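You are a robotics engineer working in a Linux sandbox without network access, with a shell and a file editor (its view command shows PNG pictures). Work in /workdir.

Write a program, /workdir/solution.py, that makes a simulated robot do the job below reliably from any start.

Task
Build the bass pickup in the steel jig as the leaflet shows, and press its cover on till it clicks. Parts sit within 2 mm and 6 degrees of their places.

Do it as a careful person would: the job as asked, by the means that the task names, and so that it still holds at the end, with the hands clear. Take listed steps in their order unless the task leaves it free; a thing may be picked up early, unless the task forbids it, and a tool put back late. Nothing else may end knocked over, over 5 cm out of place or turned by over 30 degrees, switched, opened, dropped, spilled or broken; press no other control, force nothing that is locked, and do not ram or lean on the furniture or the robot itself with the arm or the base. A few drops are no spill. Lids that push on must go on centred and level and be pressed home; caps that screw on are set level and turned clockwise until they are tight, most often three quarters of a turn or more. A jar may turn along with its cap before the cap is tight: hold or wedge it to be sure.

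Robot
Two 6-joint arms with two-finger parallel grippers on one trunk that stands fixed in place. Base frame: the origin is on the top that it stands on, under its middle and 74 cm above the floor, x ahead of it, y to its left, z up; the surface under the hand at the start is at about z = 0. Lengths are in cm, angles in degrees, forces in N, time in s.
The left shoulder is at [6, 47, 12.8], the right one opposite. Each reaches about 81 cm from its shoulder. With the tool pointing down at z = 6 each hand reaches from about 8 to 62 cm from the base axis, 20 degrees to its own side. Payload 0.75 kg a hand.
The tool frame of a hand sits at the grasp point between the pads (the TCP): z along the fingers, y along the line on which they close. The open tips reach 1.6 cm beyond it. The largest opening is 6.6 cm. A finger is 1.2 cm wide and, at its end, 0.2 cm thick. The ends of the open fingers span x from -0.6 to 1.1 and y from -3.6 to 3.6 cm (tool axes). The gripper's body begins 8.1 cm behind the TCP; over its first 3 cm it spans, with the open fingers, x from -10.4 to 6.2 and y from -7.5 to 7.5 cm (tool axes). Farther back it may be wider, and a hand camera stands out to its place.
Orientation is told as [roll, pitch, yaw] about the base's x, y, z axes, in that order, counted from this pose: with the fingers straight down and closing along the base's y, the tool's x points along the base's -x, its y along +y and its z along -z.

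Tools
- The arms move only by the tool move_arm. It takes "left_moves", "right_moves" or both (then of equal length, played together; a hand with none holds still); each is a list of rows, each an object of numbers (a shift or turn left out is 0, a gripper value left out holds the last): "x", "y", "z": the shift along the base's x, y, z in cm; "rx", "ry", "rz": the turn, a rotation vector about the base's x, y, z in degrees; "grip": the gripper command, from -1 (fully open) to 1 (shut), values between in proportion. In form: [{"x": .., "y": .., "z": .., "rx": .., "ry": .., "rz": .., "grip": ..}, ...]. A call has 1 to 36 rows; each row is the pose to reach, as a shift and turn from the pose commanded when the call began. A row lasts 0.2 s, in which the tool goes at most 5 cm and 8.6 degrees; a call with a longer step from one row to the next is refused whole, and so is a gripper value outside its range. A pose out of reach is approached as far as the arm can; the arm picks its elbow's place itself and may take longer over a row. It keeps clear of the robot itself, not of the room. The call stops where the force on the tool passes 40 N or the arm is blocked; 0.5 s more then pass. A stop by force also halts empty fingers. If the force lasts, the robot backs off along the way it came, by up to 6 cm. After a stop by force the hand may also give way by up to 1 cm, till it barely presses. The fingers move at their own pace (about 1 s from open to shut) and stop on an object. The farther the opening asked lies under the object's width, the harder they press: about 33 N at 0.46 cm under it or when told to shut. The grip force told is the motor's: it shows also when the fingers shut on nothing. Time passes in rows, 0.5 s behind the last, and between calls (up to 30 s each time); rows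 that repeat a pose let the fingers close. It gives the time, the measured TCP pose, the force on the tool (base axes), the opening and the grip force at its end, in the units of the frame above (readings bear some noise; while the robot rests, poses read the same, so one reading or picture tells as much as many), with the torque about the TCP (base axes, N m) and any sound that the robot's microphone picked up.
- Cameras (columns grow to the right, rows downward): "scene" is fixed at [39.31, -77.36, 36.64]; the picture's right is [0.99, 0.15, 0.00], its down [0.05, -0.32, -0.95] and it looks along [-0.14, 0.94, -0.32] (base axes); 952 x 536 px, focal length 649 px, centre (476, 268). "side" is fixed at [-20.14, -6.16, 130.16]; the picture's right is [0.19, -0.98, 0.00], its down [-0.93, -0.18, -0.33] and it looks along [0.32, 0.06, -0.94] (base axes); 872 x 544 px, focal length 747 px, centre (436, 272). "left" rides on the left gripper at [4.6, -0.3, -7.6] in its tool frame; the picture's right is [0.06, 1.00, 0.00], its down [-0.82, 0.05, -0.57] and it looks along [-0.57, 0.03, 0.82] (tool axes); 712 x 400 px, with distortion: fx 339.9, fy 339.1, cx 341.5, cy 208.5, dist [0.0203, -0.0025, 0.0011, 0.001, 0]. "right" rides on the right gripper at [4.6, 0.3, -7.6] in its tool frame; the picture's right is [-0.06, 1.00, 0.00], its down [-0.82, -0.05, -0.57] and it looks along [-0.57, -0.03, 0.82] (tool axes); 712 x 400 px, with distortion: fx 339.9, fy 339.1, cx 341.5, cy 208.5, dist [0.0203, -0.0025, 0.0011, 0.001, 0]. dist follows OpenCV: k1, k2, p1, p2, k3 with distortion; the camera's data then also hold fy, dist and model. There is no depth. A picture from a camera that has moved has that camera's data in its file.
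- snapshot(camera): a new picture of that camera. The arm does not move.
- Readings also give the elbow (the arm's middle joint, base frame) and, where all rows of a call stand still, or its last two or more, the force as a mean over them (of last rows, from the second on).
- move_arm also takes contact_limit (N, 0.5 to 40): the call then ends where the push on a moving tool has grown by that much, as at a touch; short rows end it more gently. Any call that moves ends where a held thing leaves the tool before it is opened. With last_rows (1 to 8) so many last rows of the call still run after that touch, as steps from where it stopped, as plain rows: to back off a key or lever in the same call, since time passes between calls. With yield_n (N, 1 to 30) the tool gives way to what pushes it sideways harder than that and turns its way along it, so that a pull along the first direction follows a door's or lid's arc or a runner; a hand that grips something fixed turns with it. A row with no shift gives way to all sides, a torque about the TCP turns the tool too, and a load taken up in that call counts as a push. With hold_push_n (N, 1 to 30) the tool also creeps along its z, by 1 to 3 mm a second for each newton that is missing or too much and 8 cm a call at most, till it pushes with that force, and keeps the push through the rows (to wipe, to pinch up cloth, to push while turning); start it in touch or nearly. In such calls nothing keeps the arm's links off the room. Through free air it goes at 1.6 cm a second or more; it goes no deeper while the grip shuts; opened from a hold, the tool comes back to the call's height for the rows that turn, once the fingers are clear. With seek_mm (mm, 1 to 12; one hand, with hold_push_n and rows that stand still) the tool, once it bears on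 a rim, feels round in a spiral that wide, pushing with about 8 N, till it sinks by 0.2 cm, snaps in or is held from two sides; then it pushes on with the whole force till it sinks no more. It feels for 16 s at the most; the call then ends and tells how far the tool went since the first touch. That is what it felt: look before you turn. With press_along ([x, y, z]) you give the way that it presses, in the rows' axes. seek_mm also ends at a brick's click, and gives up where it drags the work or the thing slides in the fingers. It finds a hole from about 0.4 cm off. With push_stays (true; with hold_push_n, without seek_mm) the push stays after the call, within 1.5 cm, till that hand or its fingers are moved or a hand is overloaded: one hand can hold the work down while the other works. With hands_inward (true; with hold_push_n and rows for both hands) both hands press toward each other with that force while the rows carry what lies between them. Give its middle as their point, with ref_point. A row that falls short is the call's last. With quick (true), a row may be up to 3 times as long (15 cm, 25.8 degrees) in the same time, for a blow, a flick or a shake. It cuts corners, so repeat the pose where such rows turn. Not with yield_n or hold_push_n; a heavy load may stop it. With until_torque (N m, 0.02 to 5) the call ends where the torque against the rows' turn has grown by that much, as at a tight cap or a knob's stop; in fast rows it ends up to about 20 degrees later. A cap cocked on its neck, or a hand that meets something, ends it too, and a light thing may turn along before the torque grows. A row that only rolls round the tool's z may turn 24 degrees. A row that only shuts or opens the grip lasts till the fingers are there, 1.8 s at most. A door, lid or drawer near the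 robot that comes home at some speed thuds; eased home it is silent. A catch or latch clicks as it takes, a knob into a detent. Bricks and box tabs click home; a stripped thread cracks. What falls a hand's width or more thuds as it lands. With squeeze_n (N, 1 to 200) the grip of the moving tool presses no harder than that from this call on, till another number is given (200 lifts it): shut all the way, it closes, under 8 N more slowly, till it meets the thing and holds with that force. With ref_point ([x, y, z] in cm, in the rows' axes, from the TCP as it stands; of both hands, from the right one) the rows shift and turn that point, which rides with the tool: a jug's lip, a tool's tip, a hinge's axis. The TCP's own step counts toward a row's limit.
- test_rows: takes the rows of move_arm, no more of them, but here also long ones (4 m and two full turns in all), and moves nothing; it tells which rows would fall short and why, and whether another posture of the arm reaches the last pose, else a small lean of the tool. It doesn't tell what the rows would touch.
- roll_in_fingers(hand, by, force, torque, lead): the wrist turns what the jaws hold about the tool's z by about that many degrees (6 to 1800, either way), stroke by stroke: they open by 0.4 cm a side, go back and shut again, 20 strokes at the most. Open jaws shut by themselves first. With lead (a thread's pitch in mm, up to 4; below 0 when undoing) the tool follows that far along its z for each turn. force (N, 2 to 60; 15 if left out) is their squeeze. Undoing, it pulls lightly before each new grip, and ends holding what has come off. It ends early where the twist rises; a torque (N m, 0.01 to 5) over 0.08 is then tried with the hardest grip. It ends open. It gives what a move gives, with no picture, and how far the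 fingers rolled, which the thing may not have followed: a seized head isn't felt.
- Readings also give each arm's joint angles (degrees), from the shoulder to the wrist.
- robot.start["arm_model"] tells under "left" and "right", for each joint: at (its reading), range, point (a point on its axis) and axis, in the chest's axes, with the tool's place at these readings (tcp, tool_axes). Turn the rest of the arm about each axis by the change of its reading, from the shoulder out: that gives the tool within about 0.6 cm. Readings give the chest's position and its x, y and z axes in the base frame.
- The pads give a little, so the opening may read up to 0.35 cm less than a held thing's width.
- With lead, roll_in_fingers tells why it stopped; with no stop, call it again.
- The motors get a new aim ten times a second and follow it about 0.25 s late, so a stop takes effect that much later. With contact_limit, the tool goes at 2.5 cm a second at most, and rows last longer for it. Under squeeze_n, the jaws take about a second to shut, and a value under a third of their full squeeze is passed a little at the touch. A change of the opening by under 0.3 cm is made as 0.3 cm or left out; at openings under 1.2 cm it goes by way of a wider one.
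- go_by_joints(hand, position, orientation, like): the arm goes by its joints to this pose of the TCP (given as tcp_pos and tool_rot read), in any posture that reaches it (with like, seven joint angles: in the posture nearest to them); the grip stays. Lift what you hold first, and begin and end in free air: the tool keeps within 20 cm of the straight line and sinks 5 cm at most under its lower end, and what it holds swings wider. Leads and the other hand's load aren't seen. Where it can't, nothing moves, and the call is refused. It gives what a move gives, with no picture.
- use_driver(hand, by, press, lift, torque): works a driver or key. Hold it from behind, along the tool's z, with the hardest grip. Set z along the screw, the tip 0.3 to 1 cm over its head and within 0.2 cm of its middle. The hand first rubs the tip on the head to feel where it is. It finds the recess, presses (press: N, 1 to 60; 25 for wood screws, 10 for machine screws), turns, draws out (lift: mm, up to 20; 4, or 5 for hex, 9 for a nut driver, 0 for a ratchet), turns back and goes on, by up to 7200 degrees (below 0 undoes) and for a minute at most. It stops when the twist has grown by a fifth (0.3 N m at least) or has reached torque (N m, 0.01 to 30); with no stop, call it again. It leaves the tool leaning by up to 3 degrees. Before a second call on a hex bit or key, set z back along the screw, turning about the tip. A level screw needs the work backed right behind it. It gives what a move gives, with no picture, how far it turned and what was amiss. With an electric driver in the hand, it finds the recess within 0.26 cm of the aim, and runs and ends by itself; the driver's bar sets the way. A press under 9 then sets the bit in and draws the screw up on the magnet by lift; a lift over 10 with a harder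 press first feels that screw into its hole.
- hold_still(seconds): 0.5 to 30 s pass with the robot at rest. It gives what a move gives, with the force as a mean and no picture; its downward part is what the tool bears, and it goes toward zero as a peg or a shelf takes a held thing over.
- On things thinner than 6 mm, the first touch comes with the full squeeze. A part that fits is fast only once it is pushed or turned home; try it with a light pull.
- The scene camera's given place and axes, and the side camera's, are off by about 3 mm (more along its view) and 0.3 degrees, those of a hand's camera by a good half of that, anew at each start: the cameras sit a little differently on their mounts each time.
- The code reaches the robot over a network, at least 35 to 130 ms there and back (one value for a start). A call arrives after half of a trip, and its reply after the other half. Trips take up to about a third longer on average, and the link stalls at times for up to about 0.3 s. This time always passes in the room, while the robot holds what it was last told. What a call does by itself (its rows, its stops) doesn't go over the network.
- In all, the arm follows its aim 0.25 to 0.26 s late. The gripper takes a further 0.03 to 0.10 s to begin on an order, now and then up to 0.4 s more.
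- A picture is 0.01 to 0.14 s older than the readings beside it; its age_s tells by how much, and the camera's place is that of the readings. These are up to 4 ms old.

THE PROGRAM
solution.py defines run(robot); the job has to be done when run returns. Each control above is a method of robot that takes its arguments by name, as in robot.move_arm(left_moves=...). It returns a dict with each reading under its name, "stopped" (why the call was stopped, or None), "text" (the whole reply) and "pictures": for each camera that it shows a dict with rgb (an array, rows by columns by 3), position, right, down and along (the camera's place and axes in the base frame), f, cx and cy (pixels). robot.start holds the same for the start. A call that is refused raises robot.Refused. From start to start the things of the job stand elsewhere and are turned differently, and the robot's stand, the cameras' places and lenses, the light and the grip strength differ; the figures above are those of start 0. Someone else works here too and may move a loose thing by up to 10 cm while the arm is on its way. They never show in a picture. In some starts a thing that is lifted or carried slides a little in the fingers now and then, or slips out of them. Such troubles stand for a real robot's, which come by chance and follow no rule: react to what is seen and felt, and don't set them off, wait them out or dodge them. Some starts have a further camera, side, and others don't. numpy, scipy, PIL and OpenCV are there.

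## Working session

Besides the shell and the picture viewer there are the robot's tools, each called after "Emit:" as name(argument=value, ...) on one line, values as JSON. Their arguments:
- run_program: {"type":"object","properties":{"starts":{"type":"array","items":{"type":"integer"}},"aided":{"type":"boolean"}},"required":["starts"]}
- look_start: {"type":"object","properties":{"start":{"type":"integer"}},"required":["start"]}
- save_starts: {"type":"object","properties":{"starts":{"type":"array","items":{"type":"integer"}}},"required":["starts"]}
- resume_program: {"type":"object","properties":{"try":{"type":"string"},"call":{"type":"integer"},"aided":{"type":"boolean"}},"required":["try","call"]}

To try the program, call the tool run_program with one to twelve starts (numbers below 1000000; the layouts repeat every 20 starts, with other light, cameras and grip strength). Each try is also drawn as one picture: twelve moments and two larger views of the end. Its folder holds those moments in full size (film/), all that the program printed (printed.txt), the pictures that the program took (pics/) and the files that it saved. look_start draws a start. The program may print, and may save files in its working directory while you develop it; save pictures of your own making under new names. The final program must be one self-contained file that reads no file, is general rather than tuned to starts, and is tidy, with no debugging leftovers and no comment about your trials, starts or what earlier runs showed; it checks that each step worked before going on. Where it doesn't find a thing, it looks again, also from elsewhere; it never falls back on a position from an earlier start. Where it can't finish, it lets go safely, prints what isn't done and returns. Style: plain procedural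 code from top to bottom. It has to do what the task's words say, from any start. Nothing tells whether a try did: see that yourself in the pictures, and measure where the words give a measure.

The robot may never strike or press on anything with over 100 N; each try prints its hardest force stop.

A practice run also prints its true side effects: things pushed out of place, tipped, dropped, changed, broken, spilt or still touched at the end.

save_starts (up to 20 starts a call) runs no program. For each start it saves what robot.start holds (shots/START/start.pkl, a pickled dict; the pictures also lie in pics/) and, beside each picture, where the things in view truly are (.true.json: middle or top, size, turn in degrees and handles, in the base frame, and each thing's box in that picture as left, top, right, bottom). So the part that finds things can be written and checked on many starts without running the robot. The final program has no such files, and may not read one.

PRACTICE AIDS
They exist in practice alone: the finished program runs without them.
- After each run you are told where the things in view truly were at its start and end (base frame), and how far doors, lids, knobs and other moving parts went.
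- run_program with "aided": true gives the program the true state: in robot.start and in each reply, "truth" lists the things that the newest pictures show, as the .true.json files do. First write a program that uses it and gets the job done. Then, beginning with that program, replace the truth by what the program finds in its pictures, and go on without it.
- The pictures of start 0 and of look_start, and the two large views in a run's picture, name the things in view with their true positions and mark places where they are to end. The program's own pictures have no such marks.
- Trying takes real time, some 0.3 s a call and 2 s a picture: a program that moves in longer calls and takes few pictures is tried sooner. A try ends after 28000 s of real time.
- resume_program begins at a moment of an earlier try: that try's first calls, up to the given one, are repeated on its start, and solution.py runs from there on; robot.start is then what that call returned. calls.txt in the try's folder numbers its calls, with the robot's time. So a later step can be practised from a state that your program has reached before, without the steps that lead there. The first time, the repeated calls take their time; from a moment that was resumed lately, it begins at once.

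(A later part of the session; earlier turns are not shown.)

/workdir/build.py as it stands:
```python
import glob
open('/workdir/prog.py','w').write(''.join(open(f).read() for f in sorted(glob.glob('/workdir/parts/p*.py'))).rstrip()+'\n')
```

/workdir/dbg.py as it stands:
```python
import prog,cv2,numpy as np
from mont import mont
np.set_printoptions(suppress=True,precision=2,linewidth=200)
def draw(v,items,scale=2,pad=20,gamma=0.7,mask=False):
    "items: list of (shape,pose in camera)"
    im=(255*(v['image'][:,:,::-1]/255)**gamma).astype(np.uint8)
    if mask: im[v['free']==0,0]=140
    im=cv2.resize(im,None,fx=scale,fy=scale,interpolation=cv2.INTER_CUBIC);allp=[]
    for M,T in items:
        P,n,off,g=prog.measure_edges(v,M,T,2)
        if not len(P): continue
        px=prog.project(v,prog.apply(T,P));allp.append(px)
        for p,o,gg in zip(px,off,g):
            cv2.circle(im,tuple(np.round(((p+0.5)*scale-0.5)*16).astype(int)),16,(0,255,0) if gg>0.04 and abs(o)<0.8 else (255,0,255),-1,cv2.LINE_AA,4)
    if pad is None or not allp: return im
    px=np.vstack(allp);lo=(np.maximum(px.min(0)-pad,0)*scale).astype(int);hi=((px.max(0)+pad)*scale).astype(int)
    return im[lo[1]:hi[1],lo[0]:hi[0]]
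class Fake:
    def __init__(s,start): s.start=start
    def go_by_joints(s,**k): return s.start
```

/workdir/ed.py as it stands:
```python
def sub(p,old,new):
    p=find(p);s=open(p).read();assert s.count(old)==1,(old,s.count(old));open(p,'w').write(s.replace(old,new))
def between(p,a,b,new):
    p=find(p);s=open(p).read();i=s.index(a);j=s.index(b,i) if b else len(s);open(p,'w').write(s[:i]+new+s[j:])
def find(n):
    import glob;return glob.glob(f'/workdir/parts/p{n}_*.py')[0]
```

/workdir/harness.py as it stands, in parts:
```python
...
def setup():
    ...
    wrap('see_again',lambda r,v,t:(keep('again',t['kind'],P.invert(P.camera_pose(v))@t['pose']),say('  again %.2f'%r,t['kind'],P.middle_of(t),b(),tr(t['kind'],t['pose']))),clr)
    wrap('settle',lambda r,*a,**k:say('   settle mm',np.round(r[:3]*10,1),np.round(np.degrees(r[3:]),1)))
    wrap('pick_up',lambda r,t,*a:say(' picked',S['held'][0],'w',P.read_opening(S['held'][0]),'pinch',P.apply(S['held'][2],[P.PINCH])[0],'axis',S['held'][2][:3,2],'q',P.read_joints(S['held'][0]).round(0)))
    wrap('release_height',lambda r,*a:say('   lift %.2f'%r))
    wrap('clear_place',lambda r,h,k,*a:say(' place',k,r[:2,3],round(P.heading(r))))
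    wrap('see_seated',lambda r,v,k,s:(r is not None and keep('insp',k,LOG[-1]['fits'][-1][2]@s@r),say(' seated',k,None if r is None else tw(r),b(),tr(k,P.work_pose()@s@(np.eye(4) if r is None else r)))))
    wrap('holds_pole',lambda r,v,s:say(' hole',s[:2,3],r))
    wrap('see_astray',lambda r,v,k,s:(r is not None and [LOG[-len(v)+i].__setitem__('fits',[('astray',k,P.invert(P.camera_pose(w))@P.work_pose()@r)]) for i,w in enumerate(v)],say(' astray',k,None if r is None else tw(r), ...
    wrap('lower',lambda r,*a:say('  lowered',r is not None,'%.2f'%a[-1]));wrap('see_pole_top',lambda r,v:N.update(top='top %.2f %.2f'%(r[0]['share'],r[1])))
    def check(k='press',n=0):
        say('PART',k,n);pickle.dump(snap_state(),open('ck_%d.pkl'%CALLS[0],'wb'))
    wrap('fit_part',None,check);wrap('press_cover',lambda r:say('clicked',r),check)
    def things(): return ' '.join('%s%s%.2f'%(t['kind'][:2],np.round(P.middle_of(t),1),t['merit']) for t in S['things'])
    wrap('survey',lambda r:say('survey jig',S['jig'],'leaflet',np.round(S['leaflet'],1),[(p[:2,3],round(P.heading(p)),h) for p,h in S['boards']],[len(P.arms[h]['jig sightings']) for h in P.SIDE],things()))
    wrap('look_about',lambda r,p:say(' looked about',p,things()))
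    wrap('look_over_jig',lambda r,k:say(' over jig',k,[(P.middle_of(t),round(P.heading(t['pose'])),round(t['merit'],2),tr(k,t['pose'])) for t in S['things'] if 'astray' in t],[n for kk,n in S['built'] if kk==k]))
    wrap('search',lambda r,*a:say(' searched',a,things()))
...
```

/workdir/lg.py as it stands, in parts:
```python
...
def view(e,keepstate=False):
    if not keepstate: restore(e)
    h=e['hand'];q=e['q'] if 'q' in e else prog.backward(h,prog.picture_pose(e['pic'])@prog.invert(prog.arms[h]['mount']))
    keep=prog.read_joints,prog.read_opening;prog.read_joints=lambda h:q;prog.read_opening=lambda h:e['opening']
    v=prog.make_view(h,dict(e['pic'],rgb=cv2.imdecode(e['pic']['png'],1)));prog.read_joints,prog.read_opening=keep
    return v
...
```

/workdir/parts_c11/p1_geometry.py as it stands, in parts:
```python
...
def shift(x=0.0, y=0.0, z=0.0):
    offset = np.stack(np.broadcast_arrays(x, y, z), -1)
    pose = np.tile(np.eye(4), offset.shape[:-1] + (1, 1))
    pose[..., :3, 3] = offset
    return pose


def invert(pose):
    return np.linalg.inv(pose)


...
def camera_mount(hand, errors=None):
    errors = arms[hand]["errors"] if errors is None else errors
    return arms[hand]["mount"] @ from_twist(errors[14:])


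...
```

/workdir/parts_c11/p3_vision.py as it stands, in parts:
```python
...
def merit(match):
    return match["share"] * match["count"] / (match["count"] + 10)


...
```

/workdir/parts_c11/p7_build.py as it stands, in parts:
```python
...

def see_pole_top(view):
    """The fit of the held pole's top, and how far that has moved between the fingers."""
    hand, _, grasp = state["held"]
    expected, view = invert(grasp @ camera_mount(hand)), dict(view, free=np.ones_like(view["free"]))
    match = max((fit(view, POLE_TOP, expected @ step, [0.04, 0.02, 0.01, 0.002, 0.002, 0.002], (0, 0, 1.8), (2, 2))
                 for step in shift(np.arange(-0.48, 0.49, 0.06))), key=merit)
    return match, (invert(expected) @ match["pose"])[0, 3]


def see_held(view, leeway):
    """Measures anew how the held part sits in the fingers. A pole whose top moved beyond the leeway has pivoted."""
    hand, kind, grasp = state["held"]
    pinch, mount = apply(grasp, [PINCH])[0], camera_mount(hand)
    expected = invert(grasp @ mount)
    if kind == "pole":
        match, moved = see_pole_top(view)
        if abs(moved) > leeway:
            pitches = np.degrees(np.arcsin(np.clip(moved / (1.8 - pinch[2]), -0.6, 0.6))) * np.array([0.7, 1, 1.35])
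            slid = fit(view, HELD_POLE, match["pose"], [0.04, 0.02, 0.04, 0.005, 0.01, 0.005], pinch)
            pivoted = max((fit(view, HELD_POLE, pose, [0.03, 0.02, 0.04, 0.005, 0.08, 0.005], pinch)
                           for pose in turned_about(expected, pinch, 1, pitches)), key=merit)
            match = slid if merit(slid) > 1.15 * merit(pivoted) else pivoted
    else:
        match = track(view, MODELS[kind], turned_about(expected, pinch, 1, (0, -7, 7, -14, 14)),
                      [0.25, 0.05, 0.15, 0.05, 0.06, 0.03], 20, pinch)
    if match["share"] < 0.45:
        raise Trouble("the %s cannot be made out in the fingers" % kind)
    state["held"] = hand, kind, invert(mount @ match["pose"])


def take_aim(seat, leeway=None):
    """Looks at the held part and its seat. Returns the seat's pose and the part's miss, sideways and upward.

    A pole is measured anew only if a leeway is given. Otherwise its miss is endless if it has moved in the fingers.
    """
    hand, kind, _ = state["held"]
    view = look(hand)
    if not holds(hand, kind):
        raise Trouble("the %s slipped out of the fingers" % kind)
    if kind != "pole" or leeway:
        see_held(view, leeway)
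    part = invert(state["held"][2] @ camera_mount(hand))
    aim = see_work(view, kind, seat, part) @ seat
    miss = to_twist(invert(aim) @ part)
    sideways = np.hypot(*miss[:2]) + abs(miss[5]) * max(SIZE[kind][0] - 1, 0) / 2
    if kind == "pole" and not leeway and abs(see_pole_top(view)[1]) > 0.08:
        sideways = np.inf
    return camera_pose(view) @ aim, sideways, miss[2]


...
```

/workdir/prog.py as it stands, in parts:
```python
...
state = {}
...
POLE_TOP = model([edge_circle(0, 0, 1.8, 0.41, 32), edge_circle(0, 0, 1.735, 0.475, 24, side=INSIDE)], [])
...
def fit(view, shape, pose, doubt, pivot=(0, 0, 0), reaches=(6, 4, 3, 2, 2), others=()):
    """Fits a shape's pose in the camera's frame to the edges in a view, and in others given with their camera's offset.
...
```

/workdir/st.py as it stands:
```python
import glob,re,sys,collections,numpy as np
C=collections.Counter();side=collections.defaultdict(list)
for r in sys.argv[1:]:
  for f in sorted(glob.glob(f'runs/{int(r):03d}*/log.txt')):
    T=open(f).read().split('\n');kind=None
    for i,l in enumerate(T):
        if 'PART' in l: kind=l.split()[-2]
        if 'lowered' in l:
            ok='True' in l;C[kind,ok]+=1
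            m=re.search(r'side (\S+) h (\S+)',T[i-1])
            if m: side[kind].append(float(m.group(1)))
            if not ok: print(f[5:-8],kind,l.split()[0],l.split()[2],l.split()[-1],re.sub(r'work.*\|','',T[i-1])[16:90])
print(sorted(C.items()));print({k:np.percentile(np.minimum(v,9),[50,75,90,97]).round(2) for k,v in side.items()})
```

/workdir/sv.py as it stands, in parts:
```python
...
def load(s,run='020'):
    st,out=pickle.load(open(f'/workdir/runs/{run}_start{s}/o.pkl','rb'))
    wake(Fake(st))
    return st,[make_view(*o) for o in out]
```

View /workdir/tmp/v.png

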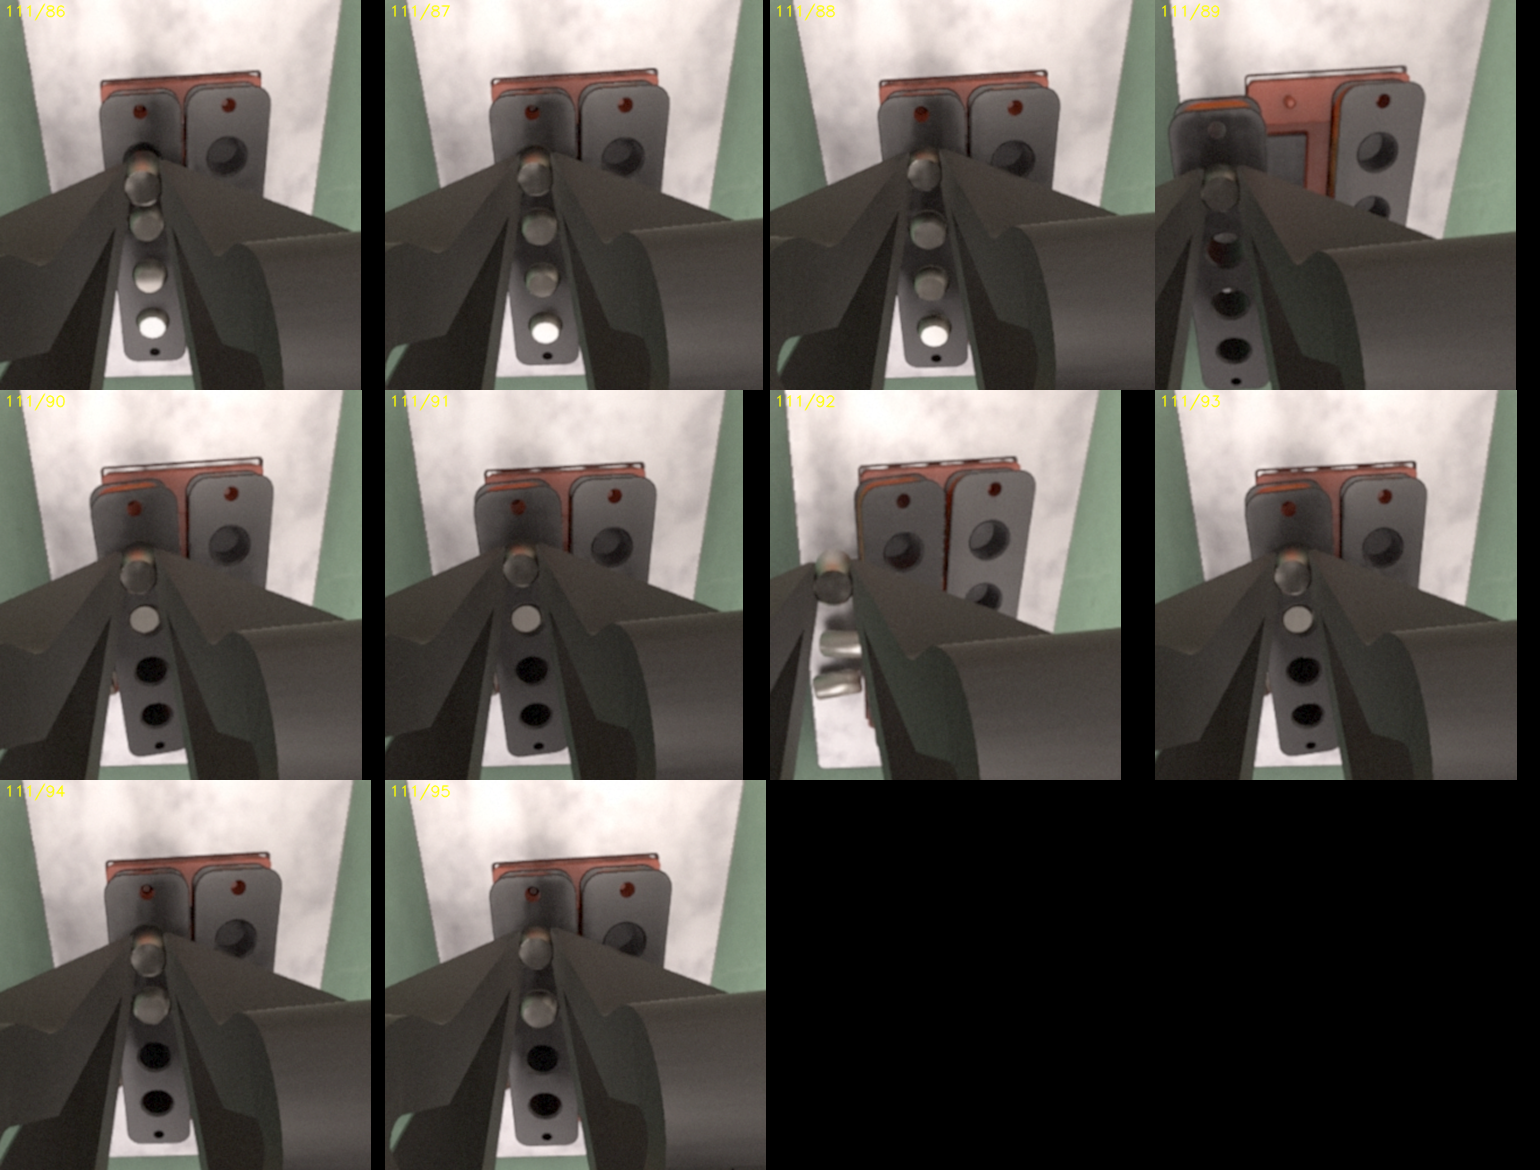

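```bash
cd /workdir; python3 st.py 36 37 38 39 40 41 47; for s in 102 104 105 108; do echo $s; grep -B3 -A3 "TROUB" runs/047_start$s/log.txt | cut -c1-150; done
```

```text
040_start34 pole 408 v69 0.85 aim side 0.15 h 1.13 top 0.74 0.00  est-true [-0.2  0.1 -0.1] tilt 0/1 F [
040_start34 pole 534 v89 0.16 aim side 0.24 h 0.62 top 0.67 0.05  est-true [-0.2  0.1 -0.7] tilt 0/1 F [
040_start34 pole 735 v124 0.12  aim side 0.21 h 0.94 top 0.56 0.00  est-true [-0.2  0.1 -0.3] tilt 0/0 F 
040_start34 pole 764 v131 0.12  aim side 0.38 h 0.91 top 0.64 -0.01  est-true [-0.1  0.1 -0.3] tilt 1/1 F
040_start35 pole 615 v105 0.85  aim side 0.16 h 1.30 top 0.76 0.00  est-true [0.6 0.  0.1] tilt 0/1 F [6.
040_start54 pole 731 v119 0.28  aim side 0.29 h 0.86 top 0.60 0.00  est-true [-0.3  0.3 -0.5] tilt 1/2 F 
040_start56 pole 734 v128 0.85  aim side 0.17 h 1.20 top 0.85 0.00  est-true [-0.1  0.2  0.1] tilt 1/0 F 
040_start56 cover 810 v145 0.35  aim side 0.05 h 0.78   est-true [-0.1  0.2  0.1] tilt 0/0 F [-1.5, 4.6, -
040_start56 cover 822 v150 0.35  aim side 0.08 h 0.69   est-true [0.  0.2 0.2] tilt 0/0 F [0.6, -1.2, -1.7
040_start59 pole 532 v93 0.85 aim side 0.23 h 1.14 top 0.93 0.00  est-true [ 0.4 -0.5  0. ] tilt 0/1 F [
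041_start68 bar 270 v49 0.20 aim side 0.80 h 1.09   est-true [0.6 0.  0.1] tilt 5/4 F [3.0, -2.8, 0.3]
041_start79 pole 577 v94 0.85 aim side 0.25 h 1.26 top 0.76 -0.01  est-true [ 0.4 -0.5 -0.1] tilt 1/4 F 
047_start103 pole 442 v75 0.85 aim side 0.25 h 1.26 top 0.89 0.01  est-true [-0.4 -0.1  0. ] tilt 0/0 F [
047_start103 pole 757 v122 0.85  aim side 0.17 h 1.13 top 0.89 -0.01  est-true [-0.4 -0.1  0. ] tilt 1/178
047_start107 pole 510 v91 0.85 aim side 0.19 h 1.16 top 0.66 -0.01  est-true [-0.6  0.   0.1] tilt 0/5 F 
047_start111 pole 510 v88 0.12 aim side inf h 0.13 top 0.61 -0.34  est-true [ 0.2 -0.3  0.1] tilt 0/1 F [
047_start111 pole 524 v91 0.85 aim side inf h 1.13 top 0.56 -0.11  est-true [ 0.2 -0.3  0.1] tilt 1/1 F [
[(('bar', False), 1), (('bar', True), 72), (('coil', True), 72), (('cover', False), 2), (('cover', True), 66), (('plate', True), 36), (('pole', False), 14), (('pole', True), 579)]
{'plate': array([0.05, 0.06, 0.08, 0.09]), 'bar': array([0.05, 0.06, 0.08, 0.09]), 'coil': array([0.05, 0.08, 0.09, 0.11]), 'pole': array([0.04, 0.06, 0.08, 0.13]), 'cover': array([0.06, 0.09, 0.11, 0.16])}
102
 294 #146 v50    settle mm [-0.2  0.4 -0.4] [-0.1  0.   0.2]
 296 #147 v50  picked left w 2.15 pinch [-1.04  0.    0.94] axis [ 0.  0. -1.] q [ 39.  14. 110.   0.  57. 131.]
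 296 #148 v50 REPLY move_arm stopped in row 6 (left hand): the held thing left the tool; the commanded pose is now the measured one None
 301 #150 v50 TROUBLE in send the left arm was stopped: stopped in row 6 (left hand): the held thing left the tool; the commanded pose is now the meas
 313 #157 v52  looked about [35.14 21.03 10.42] co[ 41.1 -23.5   2.2]0.95 co[44.6 22.5  1.7]0.89 po[ 13.5 -27.4   0.9]0.90 po[ 20.6 -22.3   1.8]0.92 p
 313 #157 v52 PART coil 0
 320 #159 v53   again 0.07 coil [44.6  22.46  1.59] sh 0.87/124 | est-true [ 0.2 -0.  -0. ] tilt 1/0
104
 152 #71 v25    settle mm [-0.7  0.9 -0.4] [ 0.   0.1 -0.1]
 153 #72 v25  picked left w 4.48 pinch [-3.94  0.    0.64] axis [ 0.  0. -1.] q [ 42. -10. 143.  -0.  48.  47.]
 153 #73 v25 REPLY move_arm stopped in row 8 (left hand): the held thing left the tool; the commanded pose is now the measured one None
 158 #75 v25 TROUBLE in send the left arm was stopped: stopped in row 8 (left hand): the held thing left the tool; the commanded pose is now the measu
 168 #81 v27  looked about [23.58 29.81 10.3 ] co[ 24.9 -20.3   2.2]0.95 co[25.6 23.2  1.5]0.92 co[29.5 13.9  1.4]0.89 ba[12.8 23.3  1.9]0.81 ba[17.4 
 168 #81 v27 PART plate 0
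 180 #85 v28   again 0.07 plate [26.29 32.54  1.21] sh 0.83/249 | est-true [ 0.7 -0.2  0.1] tilt 18/18
--
 409 #206 v63  hole [ 2.7  -1.18] False
 409 #206 v63  over jig pole [] []
 422 #211 v65  looked about [23.21 -9.89  1.86] co[ 24.9 -20.3   2.2]0.95 po[ 21.9 -14.8   1.9]0.98 po[  4.7 -22.4   0.9]0.92 po[  8.8 -28.9   0.9]0.9
 422 #211 v65 TROUBLE in approach the pole is not where it was
 422 #211 v65 PART pole 0
 427 #213 v66   again 0.02 pole [ 21.89 -14.75   1.86] sh 0.00/0 | est-true [ 0.3 -0.3  0.1] tilt 0/0
 431 #215 v67   again 0.03 pole [ 21.91 -14.74   1.89] sh 0.00/0 | est-true [ 0.3 -0.3  0.1] tilt 0/0
105
 713 #381 v121    settle mm [ 0.1 -0.7  0.2] [ 0.1 -0.1  0. ]
 715 #382 v121  picked right w 4.99 pinch [-3.21  0.    1.38] axis [-0.  0. -1.] q [ 32.  13. 111.  -3.  55.  32.]
 715 #383 v121 REPLY move_arm stopped in row 18 (right hand): the held thing left the tool; the commanded pose is now the measured one None
 722 #385 v121 TROUBLE in send the right arm was stopped: stopped in row 18 (right hand): the held thing left the tool; the commanded pose is now the 
 737 #393 v124  astray cover None sh 0.50/313 
 737 #393 v124  over jig cover [] []
 744 #397 v126  looked about [ 36.33 -16.31  11.34] ba[26.2 17.7  1.3]0.78 co[ 38.4 -17.1   2.3]0.94
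108
 434 #226 v74 PART pole 2
 439 #228 v75   again inf pole [42.76 -5.32  1.8 ] sh 0.00/0 | est-true [3.6 0.5 0. ] tilt 0/0
 454 #234 v77  looked about [42.76 -5.32  1.8 ] co[ 38.5 -12.5   2.2]0.95 po[ 24.9 -22.9   1. ]0.96 po[ 19.3 -20.9   0.9]0.91 po[ 22.2 -15.6   1.8]0.9
 454 #234 v77 TROUBLE in approach the pole is not where it was
 454 #234 v77 PART pole 2
 459 #236 v78   again 0.08 pole [ 24.93 -22.88   1.  ] sh 0.00/0 | est-true [0.4 0.  0.1] tilt 0/0
 462 #238 v79   again 0.04 pole [ 24.96 -22.87   1.02] sh 0.00/0 | est-true [0.5 0.  0.1] tilt 0/0
```

```bash
cd /workdir; ls runs | sed 's/_.*//' | uniq -c | tail -22 | tr '\n' ' '; du -sh runs; df -h . | tail -1; grep -h "aim side" runs/04[017]*/log.txt | grep -o "top [0-9.]* [-0-9.]*" | awk '{a=$3<0?-$3:$3; if(a>0.06)print}' | sort -k3 -n | tr '\n' ';'; echo; grep -l "side inf" runs/0[2-4]*/log.txt | tr '\n' ' '
```

```text
      4 026       4 027       1 028       1 029       2 030       1 031       4 032      12 033       2 034       2 035       1 036       1 037       2 038       2 039      12 040      12 041       6 042       6 043       1 044       1 045       1 046      12 047 10G	runs
/dev/vda        252G   12G   70G  15% /
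top 0.61 -0.34;top 0.53 -0.18;top 0.53 -0.12;top 0.53 -0.11;top 0.56 -0.11;top 0.86 -0.08;top 0.61 0.07;top 0.61 0.07;top 0.72 0.07;top 0.73 0.07;top 0.78 0.07;top 0.80 0.07;top 0.84 0.07;top 0.85 0.07;top 0.86 0.07;top 0.87 0.07;top 0.87 0.07;top 0.89 0.07;top 0.89 0.07;top 0.91 0.07;top 0.91 0.07;top 0.91 0.07;top 0.95 0.07;top 0.98 0.07;top 0.98 0.07;top 0.70 0.08;top 0.72 0.08;top 0.72 0.08;top 0.72 0.08;top 0.76 0.08;top 0.78 0.08;top 0.80 0.08;top 0.82 0.08;top 0.84 0.08;top 0.86 0.08;top 0.88 0.08;top 0.89 0.08;top 0.89 0.08;top 0.91 0.08;top 0.57 0.09;top 0.73 0.09;top 0.74 0.09;top 0.87 0.09;top 0.88 0.09;top 0.93 0.09;top 0.70 0.10;top 0.80 0.10;top 0.81 0.10;top 0.89 0.10;top 0.93 0.10;top 0.93 0.10;top 0.93 0.10;top 0.95 0.10;top 0.96 0.10;top 1.00 0.10;top 0.70 0.11;top 0.77 0.11;top 0.89 0.11;top 0.62 0.12;top 0.96 0.12;top 0.82 0.13;top 0.82 0.13;top 0.85 0.14;top 0.93 0.14;top 0.87 0.15;top 0.82 0.16;top 0.80 0.22;
runs/022_start9/log.txt runs/027_start8/log.txt runs/032_start13/log.txt runs/032_start16/log.txt runs/032_start8/log.txt runs/040_start34/log.txt runs/047_start111/log.txt 
```

```bash
cd /workdir; cat > t63.py <<'E'
from lg import *
import re,glob
P=prog;S=P.state
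def tops(v):
    hand,_,grasp=S['held']
    expected,v=P.invert(grasp@P.camera_mount(hand)),dict(v,free=np.ones_like(v['free']))
    fs=[P.fit(v,P.POLE_TOP,expected@step,[0.04,0.02,0.01,0.002,0.002,0.002],(0,0,1.8),(2,2)) for step in P.shift(np.arange(-0.48,0.49,0.06))]
    return [((P.invert(expected)@f['pose'])[0,3],P.merit(f)) for f in fs]
out=[]
for d in sys.argv[1:]:
    try: L=pickle.load(open(d+'/log.pkl','rb'))
    except Exception: continue
    T=open(d+'/log.txt').read().split('\n')
    for i,line in enumerate(T):
        m=re.match(r'\s*\d+ #\d+ v(\d+)   aim side (\S+) h (\S+) top',line)
        if not m: continue
        k=int(m[1]);first='held mm' in T[i-1]
        try: v=view(L[k]);t=np.array(tops(v))
        except Exception as e: print(d,e);break
        near=t[abs(t[:,0])<=0.08];far=t[abs(t[:,0])>0.08]
        n=near[:,1].max() if len(near) else 0;j=far[:,1].argmax()
        out.append((d,k,first,n,far[j,1],far[j,0],m[2],m[3]))
pickle.dump(out,open('tmp/tops_%s.pkl'%sys.argv[1][5:8],'wb'))
for o in out:
    if not o[2] and o[4]>0.93*o[3]: print(o[0][5:],o[1],'near %.2f far %.2f at %.2f'%o[3:6],o[6:])
print(len(out))
E
(timeout 570 python3 t63.py runs/047_start* > tmp/a.txt &  timeout 570 python3 t63.py runs/040_start{34,54,35,56} runs/032_start{13,16,8} runs/033_start{1,3}* > tmp/b.txt; wait); cat tmp/a.txt tmp/b.txt
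```

```text
047_start111 87 near 0.52 far 0.48 at -0.12 ('0.09', '0.61')
047_start111 88 near 0.46 far 0.50 at -0.34 ('inf', '0.13')
047_start111 91 near 0.44 far 0.46 at -0.11 ('inf', '1.13')
047_start111 95 near 0.46 far 0.44 at -0.41 ('0.05', '0.14')
430
040_start34 101 near 0.44 far 0.44 at -0.12 ('0.05', '0.25')
040_start34 126 near 0.43 far 0.43 at -0.18 ('inf', '1.98')
177
```

```bash
cd /workdir; python3 - <<'E'
from ed import *
between(7,"def see_pole_top(view):","def see_held(",'''def see_pole_top(view, trust=1.0):
    """The fit of the held pole's top, and how far that has moved between the fingers. Trust favours no move."""
    hand, _, grasp = state["held"]
    expected, view = invert(grasp @ camera_mount(hand)), dict(view, free=np.ones_like(view["free"]))
    fits = [fit(view, POLE_TOP, expected @ step, [0.04, 0.02, 0.01, 0.002, 0.002, 0.002], (0, 0, 1.8), (2, 2))
            for step in shift(np.arange(-0.48, 0.49, 0.06))]
    moves = np.array([(invert(expected) @ match["pose"])[0, 3] for match in fits])
    best = np.argmax(np.where(abs(moves) < 0.08, trust, 1) * [merit(match) for match in fits])
    return fits[best], moves[best]


''')
sub(7,"abs(see_pole_top(view)[1]) > 0.08","abs(see_pole_top(view, 1.25)[1]) > 0.08")
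E
sed -i "s/wrap('see_pole_top',lambda r,v:/wrap('see_pole_top',lambda r,v,*a:/" harness.py; python3 build.py; for d in 022_start9 027_start8 032_start13 032_start16 032_start8; do ls runs/$d | grep log | tr '\n' ' '; grep -A2 "side inf" runs/$d/log.txt | cut -c1-150; done
```

```text
log.pkl log.txt 1316 #935 v297   aim side inf h 1.66 work [ 0.2  0.1 -0.3] sh 0.57/190 | est-true [-0.4  0.5  0. ] tilt 0/26 F [2.9, -7.0, 1.2]
1321 #938 v298 TROUBLE in see_held the pole cannot be made out in the fingers
1321 #938 v298  place pole [35. -4.] -150
log.pkl log.txt  437 #223 v72   aim side inf h 1.46 work [ 3.4  4.2 -1.9] off [-0.2  0.1] sh 0.54/97 | est-true [ 0.3 -0.2 -0. ] tilt 1/1 F [-4.6, -8.2, 1.4]
 439 #224 v72   lowered None
 442 #226 v73    held mm [ 1.3 -0.1  0. ] deg [-0.  -1.1 -0. ] sh 0.78/23 pinch [-0.12  0.    1.3 ] w 0.79
log.pkl log.txt  421 #215 v65   aim side inf h 1.11 work [ 0.4 -0.2  0.1] off [ 0.4 -0.3] sh 0.84/152 | est-true [ 0.2 -0.1  0.1] tilt 1/1 F [0.9, 5.7, 3.2]
 424 #216 v65   lowered None
 426 #218 v66    held mm [ 0.  -0.   0.1] deg [ 0.  -0.1 -0. ] sh 1.00/13 pinch [-0.02  0.01  1.34] w 0.8
--
 429 #220 v67   aim side inf h 1.66 work [-0.3 -0.3  0.1] off [ 0.4 -0.4] sh 0.77/203 | est-true [ 0.1 -0.1  0.1] tilt 0/0 F [-1.2, -3.3, -0.3]
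 434 #223 v68    held mm [ 0. -0.  0.] deg [ 0. -0. -0.] sh 1.00/13 pinch [-0.02  0.01  1.34] w 0.8
 434 #223 v68   aim side 2.19 h 2.47 work [-0.4 -0.5  0.1] off [ 0.4 -0.5] sh 0.70/218 | est-true [ 0.2 -0.1  0.1] tilt 0/0 F [0.5, 0.0, -1.5]
--
 492 #256 v79   aim side inf h 1.69 work [-0.1 -0.1  0. ] off [ 0.4 -0. ] sh 0.79/149 | est-true [ 0.2 -0.1  0.1] tilt 1/0 F [-2.7, -7.2, -1.8]
 497 #259 v80    held mm [ 0.  -0.   0.1] deg [ 0.  -0.1  0. ] sh 1.00/13 pinch [0.02 0.01 1.38] w 0.8
 497 #259 v80   aim side 2.22 h 2.68 work [ 0.  -0.3  0.3] off [0.3 0.1] sh 0.74/151 | est-true [ 0.1 -0.1  0.1] tilt 0/0 F [2.0, -0.8, 0.1]
log.pkl log.txt  548 #274 v80   aim side inf h 1.80 work [ 0.4 -0.2  0.4] off [ 0.4 -0.2] sh 0.83/186 | est-true [-0.1  0.1  0.1] tilt 0/4 F [1.5, 2.2, 0.1]
 553 #277 v81    held mm [-0.1 -0.   0.2] deg [ 0.   0.5 -0. ] sh 1.00/18 pinch [0.01 0.01 1.29] w 0.8
 553 #277 v81   aim side 2.02 h 2.88 work [ 0.2 -0.2  0.4] off [ 0.4 -0.1] sh 0.83/206 | est-true [-0.1  0.1  0.1] tilt 1/4 F [2.1, 4.7, 2.8]
log.pkl log.txt  467 #251 v82   aim side inf h 1.79 work [ 0.1 -0.1  0.1] off [-0.9 -0.5] sh 0.86/188 | est-true [ 0.5  0.  -0.1] tilt 1/5 F [-2.9, 4.1, -1.4]
 472 #254 v83    held mm [-0.2  0.   0.2] deg [0.  0.7 0. ] sh 1.00/18 pinch [-0.1  -0.    1.42] w 0.79
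 472 #254 v83   aim side 2.24 h 2.67 work [-0.3 -0.2 -0.4] off [-0.8 -0.4] sh 0.86/176 | est-true [ 0.5  0.1 -0.1] tilt 1/5 F [2.4, -2.8, 0.4]
--
 475 #256 v84   aim side inf h 1.85 work [ 0.1 -0.1 -0.1] off [-0.9 -0.4] sh 0.84/185 | est-true [ 0.5  0.1 -0.1] tilt 0/4 F [-4.1, 3.1, -1.1]
 480 #259 v85    held mm [-1.5  0.1  0.1] deg [ 0.2  5.2 -0. ] sh 1.00/18 pinch [-0.07 -0.01  1.42] w 0.79
 480 #259 v85   aim side 2.31 h 2.73 work [-0.3 -0.1 -0.3] off [-0.8 -0.3] sh 0.86/180 | est-true [ 0.5 -0.1  0. ] tilt 5/4 F [0.6, -1.6, 1.6]
--
 492 #268 v88   aim side inf h 0.69 work [0.7 0.4 0.4] off [-1.  -0.4] sh 0.84/155 | est-true [ 0.5 -0.  -0.1] tilt 0/2 F [0.7, -1.0, 0.6]
 494 #269 v88   lowered None
 497 #271 v89    held mm [0.  0.  0.3] deg [ 0.1 -0.2 -0. ] sh 1.00/18 pinch [-0.07 -0.01  1.39] w 0.79
```

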